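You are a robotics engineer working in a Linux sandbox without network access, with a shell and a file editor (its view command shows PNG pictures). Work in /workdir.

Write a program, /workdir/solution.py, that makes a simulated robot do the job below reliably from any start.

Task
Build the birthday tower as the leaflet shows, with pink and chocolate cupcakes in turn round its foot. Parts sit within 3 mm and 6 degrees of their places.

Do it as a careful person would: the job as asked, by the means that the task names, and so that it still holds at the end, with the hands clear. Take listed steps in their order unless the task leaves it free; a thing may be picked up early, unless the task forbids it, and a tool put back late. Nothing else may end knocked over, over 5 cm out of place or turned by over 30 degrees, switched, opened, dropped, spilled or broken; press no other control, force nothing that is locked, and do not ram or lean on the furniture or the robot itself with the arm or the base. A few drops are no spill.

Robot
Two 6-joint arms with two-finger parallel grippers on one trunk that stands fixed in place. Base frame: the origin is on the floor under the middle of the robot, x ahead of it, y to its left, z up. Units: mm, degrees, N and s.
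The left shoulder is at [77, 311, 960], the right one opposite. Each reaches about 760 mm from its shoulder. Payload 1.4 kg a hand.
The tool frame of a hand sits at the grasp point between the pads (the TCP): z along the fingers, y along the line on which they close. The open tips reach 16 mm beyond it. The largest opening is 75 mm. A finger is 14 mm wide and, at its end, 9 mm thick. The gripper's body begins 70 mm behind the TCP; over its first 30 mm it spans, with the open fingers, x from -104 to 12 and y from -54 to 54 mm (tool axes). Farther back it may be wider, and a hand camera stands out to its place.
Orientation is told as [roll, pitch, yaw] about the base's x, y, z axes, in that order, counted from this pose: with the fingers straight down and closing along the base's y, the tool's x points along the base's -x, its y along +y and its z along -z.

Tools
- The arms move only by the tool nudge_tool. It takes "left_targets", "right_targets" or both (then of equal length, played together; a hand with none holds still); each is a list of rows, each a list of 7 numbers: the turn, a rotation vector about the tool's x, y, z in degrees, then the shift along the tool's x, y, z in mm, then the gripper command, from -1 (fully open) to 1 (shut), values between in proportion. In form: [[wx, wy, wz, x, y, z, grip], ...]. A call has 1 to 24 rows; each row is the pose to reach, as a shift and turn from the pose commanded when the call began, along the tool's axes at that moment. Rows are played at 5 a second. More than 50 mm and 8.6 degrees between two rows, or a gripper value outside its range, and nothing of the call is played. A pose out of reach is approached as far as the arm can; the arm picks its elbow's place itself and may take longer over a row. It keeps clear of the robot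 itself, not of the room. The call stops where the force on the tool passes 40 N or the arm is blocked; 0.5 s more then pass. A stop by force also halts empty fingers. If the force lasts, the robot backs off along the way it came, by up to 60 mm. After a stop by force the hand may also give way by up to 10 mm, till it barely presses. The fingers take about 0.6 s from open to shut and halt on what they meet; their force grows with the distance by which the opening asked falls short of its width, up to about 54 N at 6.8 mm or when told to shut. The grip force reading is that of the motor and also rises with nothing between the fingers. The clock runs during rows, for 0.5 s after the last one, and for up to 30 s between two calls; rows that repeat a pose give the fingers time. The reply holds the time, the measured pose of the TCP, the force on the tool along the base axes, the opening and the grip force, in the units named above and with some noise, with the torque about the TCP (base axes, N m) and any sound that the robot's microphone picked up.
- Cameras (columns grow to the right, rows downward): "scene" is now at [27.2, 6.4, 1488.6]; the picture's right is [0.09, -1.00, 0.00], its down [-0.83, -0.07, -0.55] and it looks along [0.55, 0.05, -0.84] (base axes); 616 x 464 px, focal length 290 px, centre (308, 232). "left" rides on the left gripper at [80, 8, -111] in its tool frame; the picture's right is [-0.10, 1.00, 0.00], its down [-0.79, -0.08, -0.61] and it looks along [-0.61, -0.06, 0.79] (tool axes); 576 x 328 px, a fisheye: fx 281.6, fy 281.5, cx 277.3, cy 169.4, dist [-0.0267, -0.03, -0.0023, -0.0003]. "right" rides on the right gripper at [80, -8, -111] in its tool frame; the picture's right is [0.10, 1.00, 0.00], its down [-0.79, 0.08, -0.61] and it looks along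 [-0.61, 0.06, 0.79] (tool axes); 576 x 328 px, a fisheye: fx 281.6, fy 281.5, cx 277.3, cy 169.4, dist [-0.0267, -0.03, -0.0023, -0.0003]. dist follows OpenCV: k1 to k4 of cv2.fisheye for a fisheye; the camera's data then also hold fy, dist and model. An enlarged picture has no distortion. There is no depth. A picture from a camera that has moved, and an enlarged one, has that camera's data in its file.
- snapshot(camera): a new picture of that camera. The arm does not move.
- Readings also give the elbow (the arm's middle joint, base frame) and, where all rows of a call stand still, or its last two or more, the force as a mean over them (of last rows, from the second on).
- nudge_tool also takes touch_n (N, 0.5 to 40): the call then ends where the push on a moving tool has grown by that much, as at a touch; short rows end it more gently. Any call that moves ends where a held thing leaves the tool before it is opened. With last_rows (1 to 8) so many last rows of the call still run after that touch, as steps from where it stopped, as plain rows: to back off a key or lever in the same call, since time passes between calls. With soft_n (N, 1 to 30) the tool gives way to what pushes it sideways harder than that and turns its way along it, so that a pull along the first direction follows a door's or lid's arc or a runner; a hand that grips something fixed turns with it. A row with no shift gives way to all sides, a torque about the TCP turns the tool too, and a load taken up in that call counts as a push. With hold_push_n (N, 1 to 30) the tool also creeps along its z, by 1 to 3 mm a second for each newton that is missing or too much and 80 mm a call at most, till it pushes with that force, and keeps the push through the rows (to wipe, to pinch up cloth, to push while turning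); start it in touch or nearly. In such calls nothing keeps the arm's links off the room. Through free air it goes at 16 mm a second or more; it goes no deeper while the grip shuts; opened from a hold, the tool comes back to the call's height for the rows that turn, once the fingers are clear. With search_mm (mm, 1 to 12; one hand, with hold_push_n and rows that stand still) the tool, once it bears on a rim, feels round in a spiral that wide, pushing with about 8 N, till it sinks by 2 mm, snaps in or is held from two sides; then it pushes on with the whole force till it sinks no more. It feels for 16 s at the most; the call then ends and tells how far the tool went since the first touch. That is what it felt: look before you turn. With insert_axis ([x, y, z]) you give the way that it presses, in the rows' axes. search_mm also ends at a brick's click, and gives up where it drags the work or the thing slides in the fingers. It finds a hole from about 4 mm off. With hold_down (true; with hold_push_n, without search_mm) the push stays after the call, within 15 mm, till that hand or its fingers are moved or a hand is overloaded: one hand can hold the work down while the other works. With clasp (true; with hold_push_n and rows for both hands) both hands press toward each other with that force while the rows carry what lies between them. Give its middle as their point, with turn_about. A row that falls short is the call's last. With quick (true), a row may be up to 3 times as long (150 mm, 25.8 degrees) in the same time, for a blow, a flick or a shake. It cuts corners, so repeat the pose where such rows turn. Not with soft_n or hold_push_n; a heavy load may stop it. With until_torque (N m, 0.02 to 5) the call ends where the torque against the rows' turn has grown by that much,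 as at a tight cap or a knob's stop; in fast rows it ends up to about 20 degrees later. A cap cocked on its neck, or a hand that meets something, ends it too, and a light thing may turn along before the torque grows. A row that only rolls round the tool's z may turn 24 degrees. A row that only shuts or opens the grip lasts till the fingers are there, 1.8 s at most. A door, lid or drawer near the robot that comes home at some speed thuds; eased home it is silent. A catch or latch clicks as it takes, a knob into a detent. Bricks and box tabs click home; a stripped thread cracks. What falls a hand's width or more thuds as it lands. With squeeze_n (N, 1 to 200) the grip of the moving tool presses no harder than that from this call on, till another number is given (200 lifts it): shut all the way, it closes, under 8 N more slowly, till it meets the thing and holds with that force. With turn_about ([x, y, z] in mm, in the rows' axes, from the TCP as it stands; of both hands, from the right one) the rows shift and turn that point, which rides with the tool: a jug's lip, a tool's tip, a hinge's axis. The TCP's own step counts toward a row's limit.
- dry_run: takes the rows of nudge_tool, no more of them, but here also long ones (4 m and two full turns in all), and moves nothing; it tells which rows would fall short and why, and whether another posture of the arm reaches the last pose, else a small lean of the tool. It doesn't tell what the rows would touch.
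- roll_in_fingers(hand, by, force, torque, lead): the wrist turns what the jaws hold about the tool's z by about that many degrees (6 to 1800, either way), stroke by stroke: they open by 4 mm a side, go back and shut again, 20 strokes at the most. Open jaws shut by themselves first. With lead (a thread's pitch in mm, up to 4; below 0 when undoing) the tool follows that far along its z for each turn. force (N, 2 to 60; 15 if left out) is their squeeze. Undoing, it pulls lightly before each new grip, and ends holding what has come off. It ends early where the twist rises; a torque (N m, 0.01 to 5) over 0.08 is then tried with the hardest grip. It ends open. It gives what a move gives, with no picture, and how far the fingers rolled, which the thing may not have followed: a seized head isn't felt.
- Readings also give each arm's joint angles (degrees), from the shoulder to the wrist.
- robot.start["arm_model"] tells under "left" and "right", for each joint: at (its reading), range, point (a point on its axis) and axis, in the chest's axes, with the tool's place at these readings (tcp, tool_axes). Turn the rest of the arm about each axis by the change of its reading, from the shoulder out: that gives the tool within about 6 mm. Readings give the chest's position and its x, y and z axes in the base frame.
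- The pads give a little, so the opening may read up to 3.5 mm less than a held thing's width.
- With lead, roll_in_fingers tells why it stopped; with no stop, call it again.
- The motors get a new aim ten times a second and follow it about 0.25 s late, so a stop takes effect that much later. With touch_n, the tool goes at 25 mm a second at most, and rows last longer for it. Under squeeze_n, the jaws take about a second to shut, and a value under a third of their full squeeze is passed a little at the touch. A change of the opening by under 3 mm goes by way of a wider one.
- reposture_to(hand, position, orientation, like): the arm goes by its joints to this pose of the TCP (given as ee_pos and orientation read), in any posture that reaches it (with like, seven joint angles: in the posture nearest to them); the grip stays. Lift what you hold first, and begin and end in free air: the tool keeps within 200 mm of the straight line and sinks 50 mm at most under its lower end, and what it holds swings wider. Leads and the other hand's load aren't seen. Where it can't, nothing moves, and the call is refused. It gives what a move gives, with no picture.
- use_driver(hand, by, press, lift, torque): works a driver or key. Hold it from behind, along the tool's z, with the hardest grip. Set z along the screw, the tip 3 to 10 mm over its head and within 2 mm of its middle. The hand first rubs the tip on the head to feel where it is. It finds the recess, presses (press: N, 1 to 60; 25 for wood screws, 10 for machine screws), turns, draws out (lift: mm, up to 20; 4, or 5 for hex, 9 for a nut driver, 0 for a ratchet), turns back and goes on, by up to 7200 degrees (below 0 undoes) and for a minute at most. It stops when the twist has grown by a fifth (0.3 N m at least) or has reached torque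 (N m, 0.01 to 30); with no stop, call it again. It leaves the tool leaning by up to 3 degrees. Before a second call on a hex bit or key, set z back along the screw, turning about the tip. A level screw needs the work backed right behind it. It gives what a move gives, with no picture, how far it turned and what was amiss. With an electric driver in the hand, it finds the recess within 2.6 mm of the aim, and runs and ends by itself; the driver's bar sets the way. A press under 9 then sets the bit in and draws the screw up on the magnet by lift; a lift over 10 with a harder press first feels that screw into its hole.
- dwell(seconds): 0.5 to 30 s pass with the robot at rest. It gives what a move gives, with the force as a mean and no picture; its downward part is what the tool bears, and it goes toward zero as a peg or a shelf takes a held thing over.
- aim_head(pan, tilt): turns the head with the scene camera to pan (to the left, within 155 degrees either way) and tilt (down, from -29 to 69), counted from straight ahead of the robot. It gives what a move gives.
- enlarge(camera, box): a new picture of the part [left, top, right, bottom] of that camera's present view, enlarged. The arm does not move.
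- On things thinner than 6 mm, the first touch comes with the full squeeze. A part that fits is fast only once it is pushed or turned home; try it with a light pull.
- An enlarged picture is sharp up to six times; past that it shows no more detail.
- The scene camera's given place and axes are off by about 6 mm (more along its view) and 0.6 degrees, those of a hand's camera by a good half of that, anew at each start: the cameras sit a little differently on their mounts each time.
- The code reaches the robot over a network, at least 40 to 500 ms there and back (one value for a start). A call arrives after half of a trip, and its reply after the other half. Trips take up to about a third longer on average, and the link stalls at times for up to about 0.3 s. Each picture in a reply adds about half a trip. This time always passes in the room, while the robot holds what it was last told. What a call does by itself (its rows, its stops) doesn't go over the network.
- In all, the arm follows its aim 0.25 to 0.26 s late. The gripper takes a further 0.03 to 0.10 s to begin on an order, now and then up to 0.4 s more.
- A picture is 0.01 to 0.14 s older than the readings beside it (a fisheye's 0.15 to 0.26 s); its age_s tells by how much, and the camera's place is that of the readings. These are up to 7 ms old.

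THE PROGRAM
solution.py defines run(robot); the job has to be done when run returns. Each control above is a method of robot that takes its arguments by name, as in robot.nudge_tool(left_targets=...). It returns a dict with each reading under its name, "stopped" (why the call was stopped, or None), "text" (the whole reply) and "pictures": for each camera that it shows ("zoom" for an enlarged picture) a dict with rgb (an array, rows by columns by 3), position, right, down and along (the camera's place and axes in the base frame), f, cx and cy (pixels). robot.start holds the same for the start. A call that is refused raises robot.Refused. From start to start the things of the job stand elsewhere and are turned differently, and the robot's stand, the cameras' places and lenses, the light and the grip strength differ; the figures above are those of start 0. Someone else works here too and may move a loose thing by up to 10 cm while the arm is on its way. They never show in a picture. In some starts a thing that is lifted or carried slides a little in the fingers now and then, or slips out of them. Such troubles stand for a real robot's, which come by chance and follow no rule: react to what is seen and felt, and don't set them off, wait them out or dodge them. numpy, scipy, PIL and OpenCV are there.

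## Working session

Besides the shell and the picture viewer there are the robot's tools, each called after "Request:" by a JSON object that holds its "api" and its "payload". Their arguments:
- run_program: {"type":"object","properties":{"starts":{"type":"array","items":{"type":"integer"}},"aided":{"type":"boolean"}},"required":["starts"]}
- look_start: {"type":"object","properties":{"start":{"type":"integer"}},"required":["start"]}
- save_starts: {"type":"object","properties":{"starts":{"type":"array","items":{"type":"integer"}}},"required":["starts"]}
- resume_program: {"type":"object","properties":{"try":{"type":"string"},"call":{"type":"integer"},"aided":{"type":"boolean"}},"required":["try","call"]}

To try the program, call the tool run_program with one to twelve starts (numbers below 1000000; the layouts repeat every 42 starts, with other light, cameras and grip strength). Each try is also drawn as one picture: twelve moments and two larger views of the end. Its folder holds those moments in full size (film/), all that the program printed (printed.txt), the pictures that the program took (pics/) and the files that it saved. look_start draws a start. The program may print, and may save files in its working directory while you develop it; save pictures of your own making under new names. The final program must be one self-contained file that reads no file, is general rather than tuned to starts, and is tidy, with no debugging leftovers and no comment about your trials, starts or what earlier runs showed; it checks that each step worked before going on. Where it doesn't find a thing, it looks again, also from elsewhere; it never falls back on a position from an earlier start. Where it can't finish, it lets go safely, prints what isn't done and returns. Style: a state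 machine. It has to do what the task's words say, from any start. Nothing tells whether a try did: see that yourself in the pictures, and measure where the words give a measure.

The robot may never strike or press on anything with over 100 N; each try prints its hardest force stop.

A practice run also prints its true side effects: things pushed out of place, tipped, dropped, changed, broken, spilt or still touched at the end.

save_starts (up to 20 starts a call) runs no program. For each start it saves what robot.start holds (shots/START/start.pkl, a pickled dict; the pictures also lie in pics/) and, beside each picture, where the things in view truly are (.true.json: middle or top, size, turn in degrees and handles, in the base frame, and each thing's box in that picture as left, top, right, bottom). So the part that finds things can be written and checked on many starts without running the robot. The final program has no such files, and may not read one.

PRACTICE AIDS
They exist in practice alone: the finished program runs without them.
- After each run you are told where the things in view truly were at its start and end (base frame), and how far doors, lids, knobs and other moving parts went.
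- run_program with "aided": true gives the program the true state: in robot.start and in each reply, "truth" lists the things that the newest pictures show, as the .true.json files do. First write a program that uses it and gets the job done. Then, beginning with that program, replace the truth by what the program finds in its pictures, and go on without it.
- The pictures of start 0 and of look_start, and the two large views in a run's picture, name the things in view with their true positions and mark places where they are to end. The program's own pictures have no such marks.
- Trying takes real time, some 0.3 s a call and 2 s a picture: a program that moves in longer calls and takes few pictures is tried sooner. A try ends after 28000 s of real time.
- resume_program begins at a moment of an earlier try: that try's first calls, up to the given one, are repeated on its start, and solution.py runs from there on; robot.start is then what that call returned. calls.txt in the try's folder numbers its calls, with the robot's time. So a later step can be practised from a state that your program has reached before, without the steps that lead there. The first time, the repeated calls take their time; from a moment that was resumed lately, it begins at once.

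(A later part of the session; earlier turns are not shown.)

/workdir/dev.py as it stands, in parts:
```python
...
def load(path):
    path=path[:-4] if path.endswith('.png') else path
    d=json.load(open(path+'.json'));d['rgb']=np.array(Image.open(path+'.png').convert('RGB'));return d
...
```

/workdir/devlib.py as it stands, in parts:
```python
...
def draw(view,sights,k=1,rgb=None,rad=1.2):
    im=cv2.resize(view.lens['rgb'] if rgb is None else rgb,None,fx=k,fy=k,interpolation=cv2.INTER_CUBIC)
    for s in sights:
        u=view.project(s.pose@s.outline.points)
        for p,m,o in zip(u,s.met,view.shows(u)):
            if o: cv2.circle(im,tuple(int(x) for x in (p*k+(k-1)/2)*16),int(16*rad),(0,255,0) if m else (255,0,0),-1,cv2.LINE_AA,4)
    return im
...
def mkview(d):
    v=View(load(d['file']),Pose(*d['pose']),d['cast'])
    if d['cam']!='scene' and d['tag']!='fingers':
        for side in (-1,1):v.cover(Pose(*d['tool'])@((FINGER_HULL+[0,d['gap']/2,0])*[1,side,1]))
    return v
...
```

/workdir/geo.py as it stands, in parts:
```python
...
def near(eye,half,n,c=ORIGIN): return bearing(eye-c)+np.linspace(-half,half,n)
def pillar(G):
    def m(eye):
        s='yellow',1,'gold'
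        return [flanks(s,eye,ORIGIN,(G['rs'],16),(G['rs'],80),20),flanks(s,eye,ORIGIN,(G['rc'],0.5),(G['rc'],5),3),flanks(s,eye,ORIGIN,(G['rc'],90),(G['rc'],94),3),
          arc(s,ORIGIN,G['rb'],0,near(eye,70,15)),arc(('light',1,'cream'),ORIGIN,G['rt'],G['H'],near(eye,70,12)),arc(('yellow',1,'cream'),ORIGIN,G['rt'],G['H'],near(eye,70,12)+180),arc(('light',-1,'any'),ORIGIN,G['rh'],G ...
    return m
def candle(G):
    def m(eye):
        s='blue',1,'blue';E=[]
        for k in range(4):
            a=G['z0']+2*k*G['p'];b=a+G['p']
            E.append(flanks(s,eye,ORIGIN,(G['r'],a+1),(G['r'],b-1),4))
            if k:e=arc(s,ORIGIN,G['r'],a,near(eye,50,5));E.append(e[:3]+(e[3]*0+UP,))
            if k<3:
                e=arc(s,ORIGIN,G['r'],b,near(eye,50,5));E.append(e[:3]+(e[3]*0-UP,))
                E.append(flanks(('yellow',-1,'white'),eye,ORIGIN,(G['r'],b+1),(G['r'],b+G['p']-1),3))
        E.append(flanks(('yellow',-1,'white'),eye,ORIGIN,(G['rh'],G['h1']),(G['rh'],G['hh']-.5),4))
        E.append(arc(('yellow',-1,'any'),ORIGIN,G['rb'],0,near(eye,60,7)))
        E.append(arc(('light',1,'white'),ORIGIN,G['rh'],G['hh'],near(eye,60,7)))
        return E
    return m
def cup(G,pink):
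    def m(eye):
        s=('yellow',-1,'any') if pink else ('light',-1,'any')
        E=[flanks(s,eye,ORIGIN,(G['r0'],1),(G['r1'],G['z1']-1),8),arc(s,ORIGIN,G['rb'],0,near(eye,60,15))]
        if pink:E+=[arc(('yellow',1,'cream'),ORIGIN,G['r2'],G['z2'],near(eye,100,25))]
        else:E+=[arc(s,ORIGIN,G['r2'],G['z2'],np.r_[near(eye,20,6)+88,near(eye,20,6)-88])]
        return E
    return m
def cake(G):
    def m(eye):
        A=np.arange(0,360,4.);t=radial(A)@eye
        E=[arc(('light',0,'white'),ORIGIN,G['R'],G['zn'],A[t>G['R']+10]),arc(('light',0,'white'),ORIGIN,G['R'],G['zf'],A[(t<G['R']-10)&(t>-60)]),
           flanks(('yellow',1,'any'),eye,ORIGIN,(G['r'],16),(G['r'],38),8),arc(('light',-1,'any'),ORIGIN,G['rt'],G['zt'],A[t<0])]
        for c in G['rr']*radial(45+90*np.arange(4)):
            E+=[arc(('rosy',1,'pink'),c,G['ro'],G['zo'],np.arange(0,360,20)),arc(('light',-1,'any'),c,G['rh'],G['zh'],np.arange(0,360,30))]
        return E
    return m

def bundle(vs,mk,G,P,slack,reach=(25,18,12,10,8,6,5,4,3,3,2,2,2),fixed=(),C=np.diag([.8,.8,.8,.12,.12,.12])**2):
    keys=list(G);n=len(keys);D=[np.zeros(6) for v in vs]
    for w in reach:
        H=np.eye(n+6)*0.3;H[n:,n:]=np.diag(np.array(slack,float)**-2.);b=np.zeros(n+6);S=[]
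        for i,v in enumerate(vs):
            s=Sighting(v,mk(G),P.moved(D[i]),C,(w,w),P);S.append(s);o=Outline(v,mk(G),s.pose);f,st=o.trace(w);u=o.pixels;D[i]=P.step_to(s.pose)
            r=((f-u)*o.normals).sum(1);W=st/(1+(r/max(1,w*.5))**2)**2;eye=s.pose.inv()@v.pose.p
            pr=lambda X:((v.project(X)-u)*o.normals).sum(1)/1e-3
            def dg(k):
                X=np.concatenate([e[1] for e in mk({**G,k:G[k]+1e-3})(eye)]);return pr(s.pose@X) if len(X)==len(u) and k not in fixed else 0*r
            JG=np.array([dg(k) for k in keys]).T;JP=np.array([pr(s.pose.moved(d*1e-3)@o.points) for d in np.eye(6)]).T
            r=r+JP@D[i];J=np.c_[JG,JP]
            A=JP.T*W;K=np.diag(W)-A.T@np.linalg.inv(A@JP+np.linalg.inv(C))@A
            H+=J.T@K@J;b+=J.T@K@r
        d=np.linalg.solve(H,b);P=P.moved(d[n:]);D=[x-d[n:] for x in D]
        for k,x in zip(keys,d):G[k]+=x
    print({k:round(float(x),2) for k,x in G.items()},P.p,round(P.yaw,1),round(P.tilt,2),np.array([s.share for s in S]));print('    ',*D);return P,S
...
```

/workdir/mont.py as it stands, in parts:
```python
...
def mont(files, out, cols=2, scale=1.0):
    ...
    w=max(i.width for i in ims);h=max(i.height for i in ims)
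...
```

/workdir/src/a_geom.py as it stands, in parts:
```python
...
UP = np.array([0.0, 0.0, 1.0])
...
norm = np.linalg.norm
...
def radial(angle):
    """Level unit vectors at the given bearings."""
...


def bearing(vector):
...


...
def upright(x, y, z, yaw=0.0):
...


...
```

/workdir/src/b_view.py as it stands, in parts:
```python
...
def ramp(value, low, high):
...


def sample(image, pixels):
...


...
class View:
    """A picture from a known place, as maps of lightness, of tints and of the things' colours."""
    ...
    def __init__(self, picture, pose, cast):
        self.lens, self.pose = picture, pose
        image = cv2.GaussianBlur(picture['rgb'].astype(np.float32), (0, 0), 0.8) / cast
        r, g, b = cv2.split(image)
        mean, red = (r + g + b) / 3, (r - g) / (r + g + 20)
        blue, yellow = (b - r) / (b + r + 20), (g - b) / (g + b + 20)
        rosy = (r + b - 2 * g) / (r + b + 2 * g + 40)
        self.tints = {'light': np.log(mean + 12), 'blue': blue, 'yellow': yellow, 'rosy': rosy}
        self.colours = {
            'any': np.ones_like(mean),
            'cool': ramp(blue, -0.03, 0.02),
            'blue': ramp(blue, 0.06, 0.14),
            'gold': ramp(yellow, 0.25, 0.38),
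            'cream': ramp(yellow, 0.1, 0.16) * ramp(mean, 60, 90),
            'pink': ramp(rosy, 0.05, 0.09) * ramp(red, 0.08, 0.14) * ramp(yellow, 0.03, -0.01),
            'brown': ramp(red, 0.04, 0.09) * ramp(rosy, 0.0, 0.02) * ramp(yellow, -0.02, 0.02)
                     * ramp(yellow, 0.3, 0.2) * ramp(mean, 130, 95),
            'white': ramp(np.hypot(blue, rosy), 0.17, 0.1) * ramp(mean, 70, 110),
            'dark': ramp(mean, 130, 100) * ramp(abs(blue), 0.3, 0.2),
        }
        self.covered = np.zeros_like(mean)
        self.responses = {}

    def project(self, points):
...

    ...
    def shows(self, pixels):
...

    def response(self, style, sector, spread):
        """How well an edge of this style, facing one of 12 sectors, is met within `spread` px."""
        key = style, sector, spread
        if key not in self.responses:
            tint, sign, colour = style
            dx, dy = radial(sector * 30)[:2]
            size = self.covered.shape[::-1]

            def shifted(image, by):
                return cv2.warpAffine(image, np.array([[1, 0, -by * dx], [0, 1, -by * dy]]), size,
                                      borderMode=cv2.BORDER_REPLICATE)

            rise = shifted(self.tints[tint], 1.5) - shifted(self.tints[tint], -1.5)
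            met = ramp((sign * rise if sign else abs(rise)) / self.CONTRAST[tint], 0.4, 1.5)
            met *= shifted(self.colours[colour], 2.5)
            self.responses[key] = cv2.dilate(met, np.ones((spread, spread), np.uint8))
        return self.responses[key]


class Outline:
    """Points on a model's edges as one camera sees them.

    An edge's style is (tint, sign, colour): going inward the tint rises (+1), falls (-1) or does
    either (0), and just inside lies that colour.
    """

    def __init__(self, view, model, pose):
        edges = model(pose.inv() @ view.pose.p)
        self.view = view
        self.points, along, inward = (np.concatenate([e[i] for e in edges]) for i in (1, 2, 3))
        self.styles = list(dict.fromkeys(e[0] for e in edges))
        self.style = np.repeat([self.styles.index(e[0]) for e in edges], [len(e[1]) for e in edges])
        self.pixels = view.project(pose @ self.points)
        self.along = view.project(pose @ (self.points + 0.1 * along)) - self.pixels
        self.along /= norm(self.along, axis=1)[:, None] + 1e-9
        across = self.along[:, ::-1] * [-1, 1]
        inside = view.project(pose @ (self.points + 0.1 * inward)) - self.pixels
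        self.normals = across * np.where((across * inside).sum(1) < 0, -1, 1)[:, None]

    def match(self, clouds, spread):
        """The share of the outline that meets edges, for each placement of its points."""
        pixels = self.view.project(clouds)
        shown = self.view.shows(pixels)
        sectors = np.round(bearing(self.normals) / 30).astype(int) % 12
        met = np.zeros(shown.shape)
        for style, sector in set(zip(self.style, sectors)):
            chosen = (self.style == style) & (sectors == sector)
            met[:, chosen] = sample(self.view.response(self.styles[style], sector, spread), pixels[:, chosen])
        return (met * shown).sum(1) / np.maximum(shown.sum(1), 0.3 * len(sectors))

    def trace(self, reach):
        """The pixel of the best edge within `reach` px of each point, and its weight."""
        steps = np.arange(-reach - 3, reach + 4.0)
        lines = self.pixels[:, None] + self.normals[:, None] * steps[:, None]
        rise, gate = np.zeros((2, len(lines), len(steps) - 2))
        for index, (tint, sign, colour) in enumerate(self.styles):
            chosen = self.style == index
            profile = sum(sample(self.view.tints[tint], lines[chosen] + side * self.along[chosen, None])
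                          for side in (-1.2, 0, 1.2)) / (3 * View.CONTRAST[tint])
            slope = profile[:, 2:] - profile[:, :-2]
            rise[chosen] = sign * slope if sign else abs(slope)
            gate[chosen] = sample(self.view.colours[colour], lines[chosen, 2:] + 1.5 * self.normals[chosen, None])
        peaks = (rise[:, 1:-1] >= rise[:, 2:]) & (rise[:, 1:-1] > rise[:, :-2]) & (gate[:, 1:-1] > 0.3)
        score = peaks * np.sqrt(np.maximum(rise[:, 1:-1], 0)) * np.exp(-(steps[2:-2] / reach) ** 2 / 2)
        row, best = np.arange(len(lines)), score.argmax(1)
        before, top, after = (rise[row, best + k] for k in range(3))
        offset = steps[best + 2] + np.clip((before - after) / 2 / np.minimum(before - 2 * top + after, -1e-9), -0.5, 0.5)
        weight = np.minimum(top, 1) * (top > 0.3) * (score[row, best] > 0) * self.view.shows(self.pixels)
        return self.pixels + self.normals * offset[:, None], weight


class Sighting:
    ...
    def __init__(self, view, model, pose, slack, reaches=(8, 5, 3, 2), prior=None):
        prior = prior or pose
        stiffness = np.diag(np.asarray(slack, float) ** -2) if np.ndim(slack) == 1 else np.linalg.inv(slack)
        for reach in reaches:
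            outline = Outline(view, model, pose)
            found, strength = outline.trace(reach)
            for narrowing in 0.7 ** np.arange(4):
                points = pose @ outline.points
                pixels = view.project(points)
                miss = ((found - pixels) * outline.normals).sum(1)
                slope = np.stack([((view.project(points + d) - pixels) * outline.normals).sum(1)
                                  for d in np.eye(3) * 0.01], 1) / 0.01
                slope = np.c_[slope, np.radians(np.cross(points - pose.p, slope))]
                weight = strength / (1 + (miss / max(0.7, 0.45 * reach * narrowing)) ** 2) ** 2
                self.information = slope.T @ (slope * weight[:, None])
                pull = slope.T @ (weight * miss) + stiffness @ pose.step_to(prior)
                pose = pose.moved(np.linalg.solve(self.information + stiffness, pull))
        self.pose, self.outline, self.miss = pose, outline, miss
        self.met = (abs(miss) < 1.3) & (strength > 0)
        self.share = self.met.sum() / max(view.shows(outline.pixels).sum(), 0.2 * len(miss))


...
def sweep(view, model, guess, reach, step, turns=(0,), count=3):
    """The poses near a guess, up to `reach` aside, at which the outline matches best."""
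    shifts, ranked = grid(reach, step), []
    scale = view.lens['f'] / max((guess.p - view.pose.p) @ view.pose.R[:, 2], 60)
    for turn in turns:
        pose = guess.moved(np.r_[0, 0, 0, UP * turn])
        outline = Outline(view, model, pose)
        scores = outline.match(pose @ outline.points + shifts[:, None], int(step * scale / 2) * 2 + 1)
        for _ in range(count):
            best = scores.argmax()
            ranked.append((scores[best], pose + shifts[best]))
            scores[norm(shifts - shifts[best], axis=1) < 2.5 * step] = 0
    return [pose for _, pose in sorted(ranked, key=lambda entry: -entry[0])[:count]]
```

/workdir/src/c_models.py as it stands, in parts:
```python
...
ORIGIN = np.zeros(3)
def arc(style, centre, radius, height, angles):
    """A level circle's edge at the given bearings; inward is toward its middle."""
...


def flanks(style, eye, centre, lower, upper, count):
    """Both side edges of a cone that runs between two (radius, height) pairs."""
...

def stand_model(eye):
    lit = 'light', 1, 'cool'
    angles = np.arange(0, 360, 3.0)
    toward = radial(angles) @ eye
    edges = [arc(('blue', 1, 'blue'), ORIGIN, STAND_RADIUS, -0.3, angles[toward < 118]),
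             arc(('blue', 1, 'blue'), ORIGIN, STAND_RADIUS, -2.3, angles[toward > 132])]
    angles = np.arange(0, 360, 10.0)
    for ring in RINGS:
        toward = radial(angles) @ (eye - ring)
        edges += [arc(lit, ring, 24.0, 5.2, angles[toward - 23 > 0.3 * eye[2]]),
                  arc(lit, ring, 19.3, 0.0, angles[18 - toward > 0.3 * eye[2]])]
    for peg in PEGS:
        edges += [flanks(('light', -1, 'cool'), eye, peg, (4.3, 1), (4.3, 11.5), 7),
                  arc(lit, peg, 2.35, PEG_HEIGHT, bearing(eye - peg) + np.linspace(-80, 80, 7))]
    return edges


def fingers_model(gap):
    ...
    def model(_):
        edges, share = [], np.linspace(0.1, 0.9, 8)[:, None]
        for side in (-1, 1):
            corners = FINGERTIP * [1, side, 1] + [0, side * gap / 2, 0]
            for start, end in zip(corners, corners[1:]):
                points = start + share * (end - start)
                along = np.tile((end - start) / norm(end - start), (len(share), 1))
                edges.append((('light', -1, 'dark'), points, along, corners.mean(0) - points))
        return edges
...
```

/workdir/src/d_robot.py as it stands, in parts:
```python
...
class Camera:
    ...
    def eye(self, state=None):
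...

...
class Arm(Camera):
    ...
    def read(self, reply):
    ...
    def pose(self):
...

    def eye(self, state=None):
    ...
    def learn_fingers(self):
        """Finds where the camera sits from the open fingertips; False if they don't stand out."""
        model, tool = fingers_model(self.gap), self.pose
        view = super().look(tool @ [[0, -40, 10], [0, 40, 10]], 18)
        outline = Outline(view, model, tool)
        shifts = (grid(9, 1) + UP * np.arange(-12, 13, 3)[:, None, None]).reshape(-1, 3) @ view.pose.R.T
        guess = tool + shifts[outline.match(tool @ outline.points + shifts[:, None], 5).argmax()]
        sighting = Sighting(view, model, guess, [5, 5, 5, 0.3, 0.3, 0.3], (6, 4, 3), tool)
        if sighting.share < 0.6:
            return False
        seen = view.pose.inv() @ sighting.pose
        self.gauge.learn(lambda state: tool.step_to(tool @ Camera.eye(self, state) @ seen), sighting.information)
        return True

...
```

View /workdir/tmp/a.png

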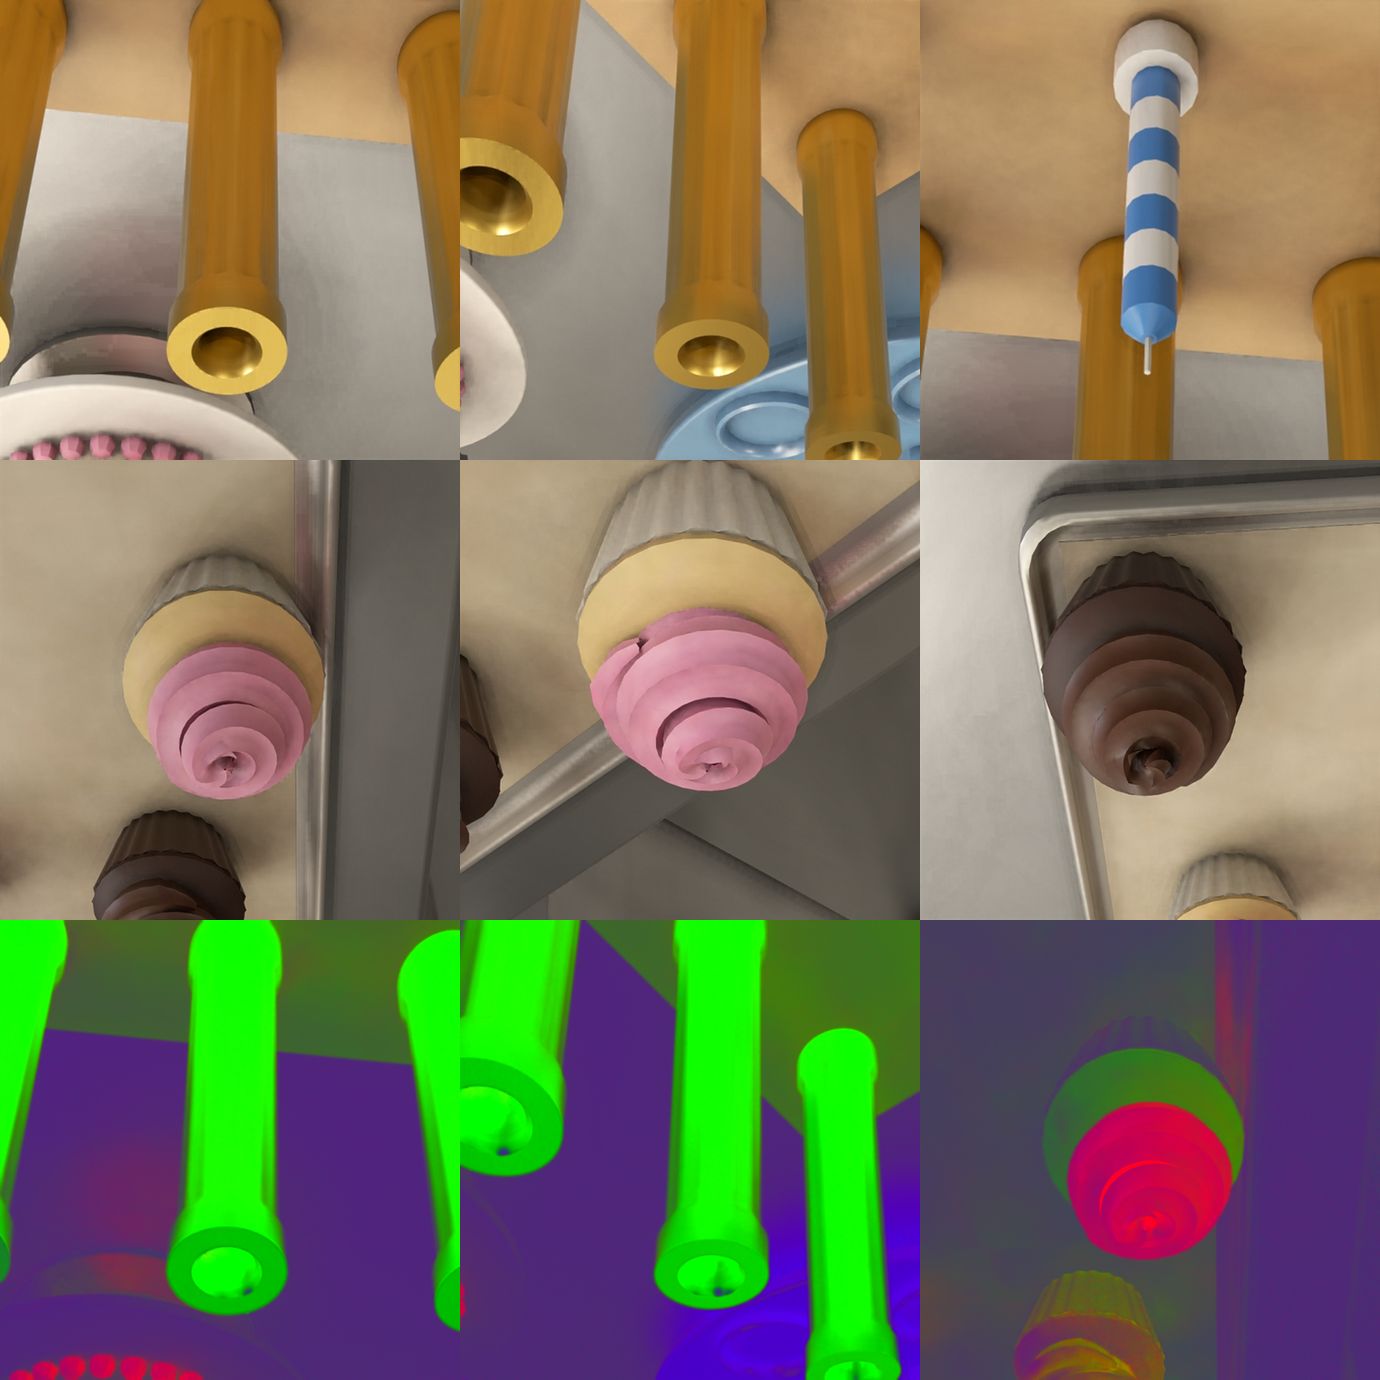

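```bash
cd /workdir && export OMP_NUM_THREADS=1 && cp -r src old/src_v1 && python - <<'E'
import re
s=open('src/b_view.py').read()
a=s.index("        self.responses = {}\n");s=s.replace("        self.responses = {}\n","")
a=s.index("    def response(self");b=s.index("class Outline")
s=s[:a]+'''    def scale(self, point):
        """Pixels to a millimetre at this point."""
        return self.lens['f'] / max((point - self.pose.p) @ self.pose.R[:, 2], 60)


'''+s[b:]
s=s.replace('''    An edge's style is (tint, sign, colour): going inward the tint rises (+1), falls (-1) or does
    either (0), and just inside lies that colour.
''','''    An edge's style is (tint, sign, colour, roughness): going inward the tint rises (+1), falls
    (-1) or does either (0), just inside lies that colour, and it strays by so many millimetres.
''')
s=s.replace('''        self.pixels = view.project(pose @ self.points)
''','''        self.stray = np.maximum(np.array([s[3] for s in self.styles])[self.style] * view.scale(pose.p), 0.7)
        self.pixels = view.project(pose @ self.points)
''')
a=s.index("    def match(self");b=s.index("    def trace")
s=s[:a]+'''    def match(self, clouds, spread):
        """For each placement of its points, the share of the outline with an edge within `spread` px."""
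        pixels = self.view.project(clouds)
        shown, met = self.view.shows(pixels), np.zeros(pixels.shape[:2])
        for index, (tint, sign, colour, _) in enumerate(self.styles):
            chosen = self.style == index
            offset = self.normals[chosen] * (spread + self.stray[chosen, None])
            inside, outside = pixels[:, chosen] + offset, pixels[:, chosen] - offset
            rise = (sample(self.view.tints[tint], inside) - sample(self.view.tints[tint], outside)) / View.CONTRAST[tint]
            met[:, chosen] = ramp(sign * rise if sign else abs(rise), 0.4, 1.5) * sample(self.view.colours[colour], inside)
        return (met * shown).sum(1) / np.maximum(shown.sum(1), 0.3 * len(self.points))

'''+s[b:]
s=s.replace("for index, (tint, sign, colour) in enumerate","for index, (tint, sign, colour, _) in enumerate")
s=s.replace("outline.trace(reach)","outline.trace(max(reach, int(2 * outline.stray.max())))")
s=s.replace('''                weight = strength / (1 + (miss / max(0.7, 0.45 * reach * narrowing)) ** 2) ** 2
''','''                width = np.maximum(outline.stray, 0.45 * reach * narrowing)
                weight = strength * (0.7 / outline.stray) / (1 + (miss / width) ** 2) ** 2
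''')
s=s.replace("(abs(miss) < 1.3)","(abs(miss) < 1.9 * outline.stray)")
s=s.replace('''    scale = view.lens['f'] / max((guess.p - view.pose.p) @ view.pose.R[:, 2], 60)
''','')
s=s.replace("int(step * scale / 2) * 2 + 1)","0.5 * step * view.scale(guess.p) + 0.8)")
s=s.replace("outline.match(tool @ outline.points + shifts[:, None], 5)","outline.match(tool @ outline.points + shifts[:, None], 3)")
open('src/b_view.py','w').write(s)
s=open('src/c_models.py').read()
s=s.replace("'light', 1, 'cool'","'light', 1, 'cool', 0").replace("('blue', 1, 'blue')","('blue', 1, 'blue', 0)").replace("('light', -1, 'cool')","('light', -1, 'cool', 0)").replace("('light', -1, 'dark')","('light', -1, 'dark', 0)")
s=s.replace('''def stand_model''','''def facing(eye, half, count):
    """Bearings on the side of a circle that is turned to the eye."""
    return bearing(eye) + np.linspace(-half, half, count)


def silhouette(style, eye, profile, angles):
    """The outline of a rounded solid given by (radius, height) circles; angle 0 is its top."""
    radii, heights = np.array(profile, float).T
    side, a = np.cross(UP, radial(bearing(eye))), np.radians(angles)[:, None]
    points = UP * heights.mean() + 0 * a
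    for _ in range(2):
        sight = (eye - points) / norm(eye - points, axis=1)[:, None]
        top = np.cross(sight, side)
        out = top * np.cos(a) + np.cross(top, sight) * np.sin(a)
        best = (norm(out[:, :2], axis=1)[:, None] * radii + out[:, 2:] * heights).argmax(1)
        points = radial(bearing(out)) * radii[best, None] + UP * heights[best, None]
    return style, points, np.cross(out, sight), -out


def stand_model''')
open('src/c_models.py','w').write(s)
s=open('src/d_robot.py').read()
s=s.replace("outline.match(tool @ outline.points + shifts[:, None], 5)","outline.match(tool @ outline.points + shifts[:, None], 3)")
open('src/d_robot.py','w').write(s)
s=open('geo.py').read()
a=s.index("def pillar(G)");b=s.index("def bundle")
s=s[:a]+'''def pillar(G):
    def m(eye):
        s='yellow',1,'any',0.4
        return [flanks(s,eye,ORIGIN,(G['rs'],14),(G['rs'],82),14),flanks(s,eye,ORIGIN,(G['rc'],0.5),(G['rc'],6),2),flanks(s,eye,ORIGIN,(G['rc'],89),(G['rc'],94),2),
          arc(('yellow',1,'gold',.25),ORIGIN,G['rb'],0,near(eye,70,12)),arc(('light',1,'cream',.2),ORIGIN,G['rt'],G['H'],near(eye,70,9)),arc(('yellow',1,'cream',.2),ORIGIN,G['rt'],G['H'],near(eye,70,9)+180),arc(('light',-1,'any',.2),ORIGIN,G['rh'],G['H'],np.arange(0,360,30))]
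    return m
def candle(G):
    def m(eye):
        s='blue',1,'blue',.15;E=[]
        for k in range(4):
            a=G['z0']+2*k*G['p'];b=a+G['p']
            E.append(flanks(s,eye,ORIGIN,(G['r'],a+1),(G['r'],b-1),4))
            if k:e=arc(s,ORIGIN,G['r'],a,near(eye,50,5));E.append(e[:3]+(e[3]*0+UP,))
            if k<3:
                e=arc(s,ORIGIN,G['r'],b,near(eye,50,5));E.append(e[:3]+(e[3]*0-UP,))
        E.append(flanks(('yellow',-1,'white',.2),eye,ORIGIN,(G['rh'],G['h1']),(G['rh'],G['hh']-.5),4))
        E.append(arc(('yellow',-1,'any',.2),ORIGIN,G['rb'],0,near(eye,60,7)))
        E.append(arc(('light',1,'white',.2),ORIGIN,G['rh'],G['hh'],near(eye,60,7)))
        return E
    return m
def cup(G,pink):
    def m(eye):
        s=('yellow',0,'any',.5) if pink else ('light',-1,'any',.5)
        E=[flanks(s,eye,ORIGIN,(G['r0'],1),(G['r1'],G['z1']-1),8),arc(s,ORIGIN,G['rb'],0,near(eye,60,15))]
        prof=[(G['a'],G['za']),(G['b'],G['zb']),(G['c'],G['zc'])]
        if pink:E+=[arc(('yellow',1,'cream',.3),ORIGIN,G['r2'],G['z2'],near(eye,100,25)),silhouette(('rosy',1,'pink',1.),eye,prof,np.arange(0,360,15.))]
        else:E+=[arc(s,ORIGIN,G['r2'],G['z2'],np.r_[near(eye,20,6)+88,near(eye,20,6)-88]),silhouette(('light',-1,'any',1.),eye,prof,np.arange(-60,61,10.))]
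        return E
    return m
def cake(G):
    def m(eye):
        A=np.arange(0,360,4.);t=radial(A)@eye
        E=[arc(('light',0,'white',.3),ORIGIN,G['R'],G['zn'],A[t>G['R']+10]),arc(('light',0,'white',.3),ORIGIN,G['R'],G['zf'],A[(t<G['R']-10)&(t>-60)]),
           flanks(('yellow',1,'any',.3),eye,ORIGIN,(G['r'],16),(G['r'],38),8),arc(('light',-1,'any',.4),ORIGIN,G['rt'],G['zt'],A[t<0])]
        for c in G['rr']*radial(45+90*np.arange(4)):
            E+=[arc(('rosy',1,'pink',.6),c,G['ro'],G['zo'],np.arange(0,360,20)),arc(('light',-1,'any',.4),c,G['rh'],G['zh'],np.arange(0,360,30))]
        return E
    return m

'''+s[b:]
open('geo.py','w').write(s)
E
cat > t1.py <<'E'
from geo import *
V=pickle.load(open('tmp/V10.pkl','rb'))
ims=[]
def half(d):
    v=mkview(d);k=min(1,520/v.lens['f']);p=dict(v.lens);p['rgb']=cv2.resize(p['rgb'],None,fx=k,fy=k,interpolation=cv2.INTER_AREA);k=p['rgb'].shape[0]/576
    for n in('f','cx','cy'):p[n]*=k
    w=View(p,v.pose,d['cast']);w.covered=cv2.resize(v.covered,p['rgb'].shape[1::-1]);return w
def go(idx,mk,G,P,fixed=()):
    vs=[half(V[i]) for i in idx];P,S=bundle(vs,mk,G,P,[5,5,.3,.01,.01,10],reach=(12,10,8,6,5,4,3,3,2,2,2),fixed=fixed)
    for v,s in list(zip(vs,S))[:3]:ims.append(draw(v,[s],440/v.covered.shape[0]))
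go((6,7,8),pillar,dict(rs=9,rc=10,rb=10,rt=10,rh=6,H=95),upright(408,-202,762),('H',))
go((26,27,28),lambda G:cup(G,1),dict(r0=17.3,r1=22.7,z1=22,rb=17.3,r2=22.5,z2=23.3,a=18.5,za=32,b=14,zb=39,c=8,zc=46),upright(386,426,744),('z1','r0','r1','rb'))
go((29,30,31),lambda G:cup(G,0),dict(r0=17.3,r1=22.7,z1=22,rb=17.3,r2=22.5,z2=23.3,a=18.5,za=32,b=14,zb=39,c=8,zc=46),upright(359,305,744),('z1',))
mont(ims,'tmp/a.png',3,1)
E
python t1.py
```

```text
{'rs': 8.97, 'rc': 10.36, 'rb': 10.47, 'rt': 10.46, 'rh': 6.04, 'H': 95.0} [ 406.94 -204.29  763.47] 0.9 0.03 [0.86 0.94 0.72]
     [ 0.68 -0.32  0.69 -0.08  0.02 -0.11] [-0.42  0.41 -0.19 -0.02 -0.01 -0.11] [-0.11 -0.03 -0.19 -0.08  0.05 -0.11]
{'r0': 17.3, 'r1': 22.7, 'z1': 22.0, 'rb': 17.3, 'r2': 22.86, 'z2': 21.2, 'a': 19.24, 'za': 33.82, 'b': 17.66, 'zb': 37.51, 'c': 10.28, 'zc': 45.82} [383.78 427.88 744.46] 1.9 0.0 [0.59 0.65 0.62]
     [ 0.2   0.24 -0.04  0.   -0.   -0.04] [-0.33  0.75  0.24 -0.01  0.   -0.04] [ 0.27 -0.94  0.17  0.01  0.01 -0.04]
{'r0': 17.56, 'r1': 22.59, 'z1': 22.0, 'rb': 17.28, 'r2': 22.58, 'z2': 23.25, 'a': 21.82, 'za': 28.35, 'b': 15.76, 'zb': 40.68, 'c': 8.92, 'zc': 47.44} [356.18 307.51 743.8 ] 0.1 0.0 [0.93 1.   1.  ]
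     [-0.58 -0.12 -0.05  0.01  0.    0.03] [0.07 0.09 0.24 0.01 0.   0.03] [ 0.5   0.06 -0.24  0.01 -0.    0.03]
```

View /workdir/tmp/a.png

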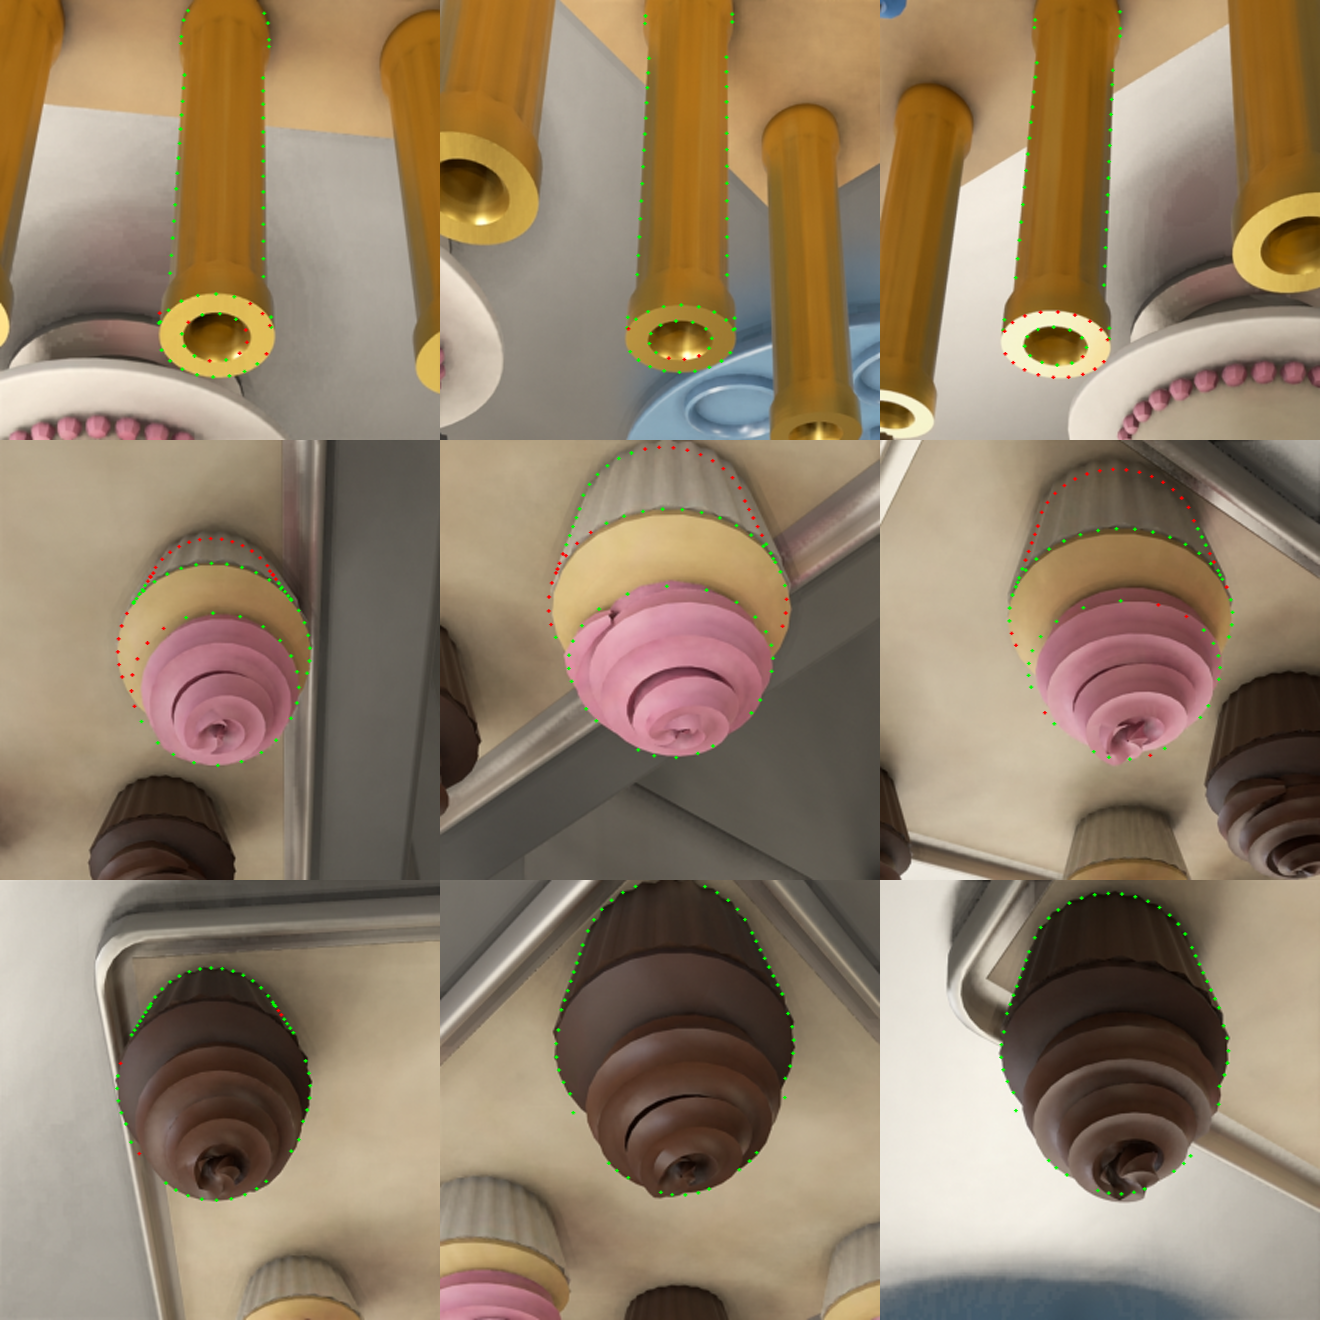

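```bash
cd /workdir && export OMP_NUM_THREADS=1 && python - <<'E'
s=open('t1.py').read();s=s[:s.index("go((6,7,8)")]
s+='''
go((9,10,11),candle,dict(r=4.05,z0=8.1,p=7.25,rh=7,h1=2,hh=8.3,rb=6),upright(357,-208,762),('h1',))
go((12,13,14,15,16),cake,dict(R=75,zn=2,zf=4,r=50,rt=52.7,zt=56,rr=28.3,ro=10,zo=63.5,rh=3.7,zh=67),upright(570,-220,785,-12),('zf',))
mont(ims,'tmp/a.png',3,1.2)
'''
s=s.replace("vs=[half(V[i]) for i in idx];","vs=[half(V[i]) for i in idx]\n    if mk is cake:P=sweep(vs[0],mk(G),P,24,3,range(0,90,6),1)[0]\n    ")
open('t1.py','w').write(s)
E
python t1.py
```

```text
{'r': 3.94, 'z0': 8.49, 'p': 7.16, 'rh': 6.97, 'h1': 2.0, 'hh': 8.64, 'rb': 6.14} [ 357.15 -207.02  763.55] 0.9 0.02 [0.85 0.9  0.81]
     [ 0.59 -0.2   0.23 -0.06 -0.01 -0.05] [-0.04  0.74  0.75 -0.04 -0.01 -0.05] [-0.47 -0.46 -0.46 -0.05  0.01 -0.05]
{'R': 75.45, 'zn': -0.24, 'zf': 4.0, 'r': 49.97, 'rt': 52.69, 'zt': 56.12, 'rr': 28.45, 'ro': 10.1, 'zo': 63.46, 'rh': 3.63, 'zh': 66.78} [ 569.82 -219.75  785.13] 66.7 0.07 [0.78 0.79 0.79 0.79 0.72]
     [ 1.24  0.72  0.52 -0.09  0.03 -0.  ] [-1.1  -0.77 -1.67 -0.13 -0.08 -0.  ] [-1.29  0.46 -0.16 -0.12  0.    0.01] [ 0.93  0.02  1.21 -0.19  0.03 -0.02] [ 0.14 -0.42  0.07 -0.13  0.01  0.01]
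```

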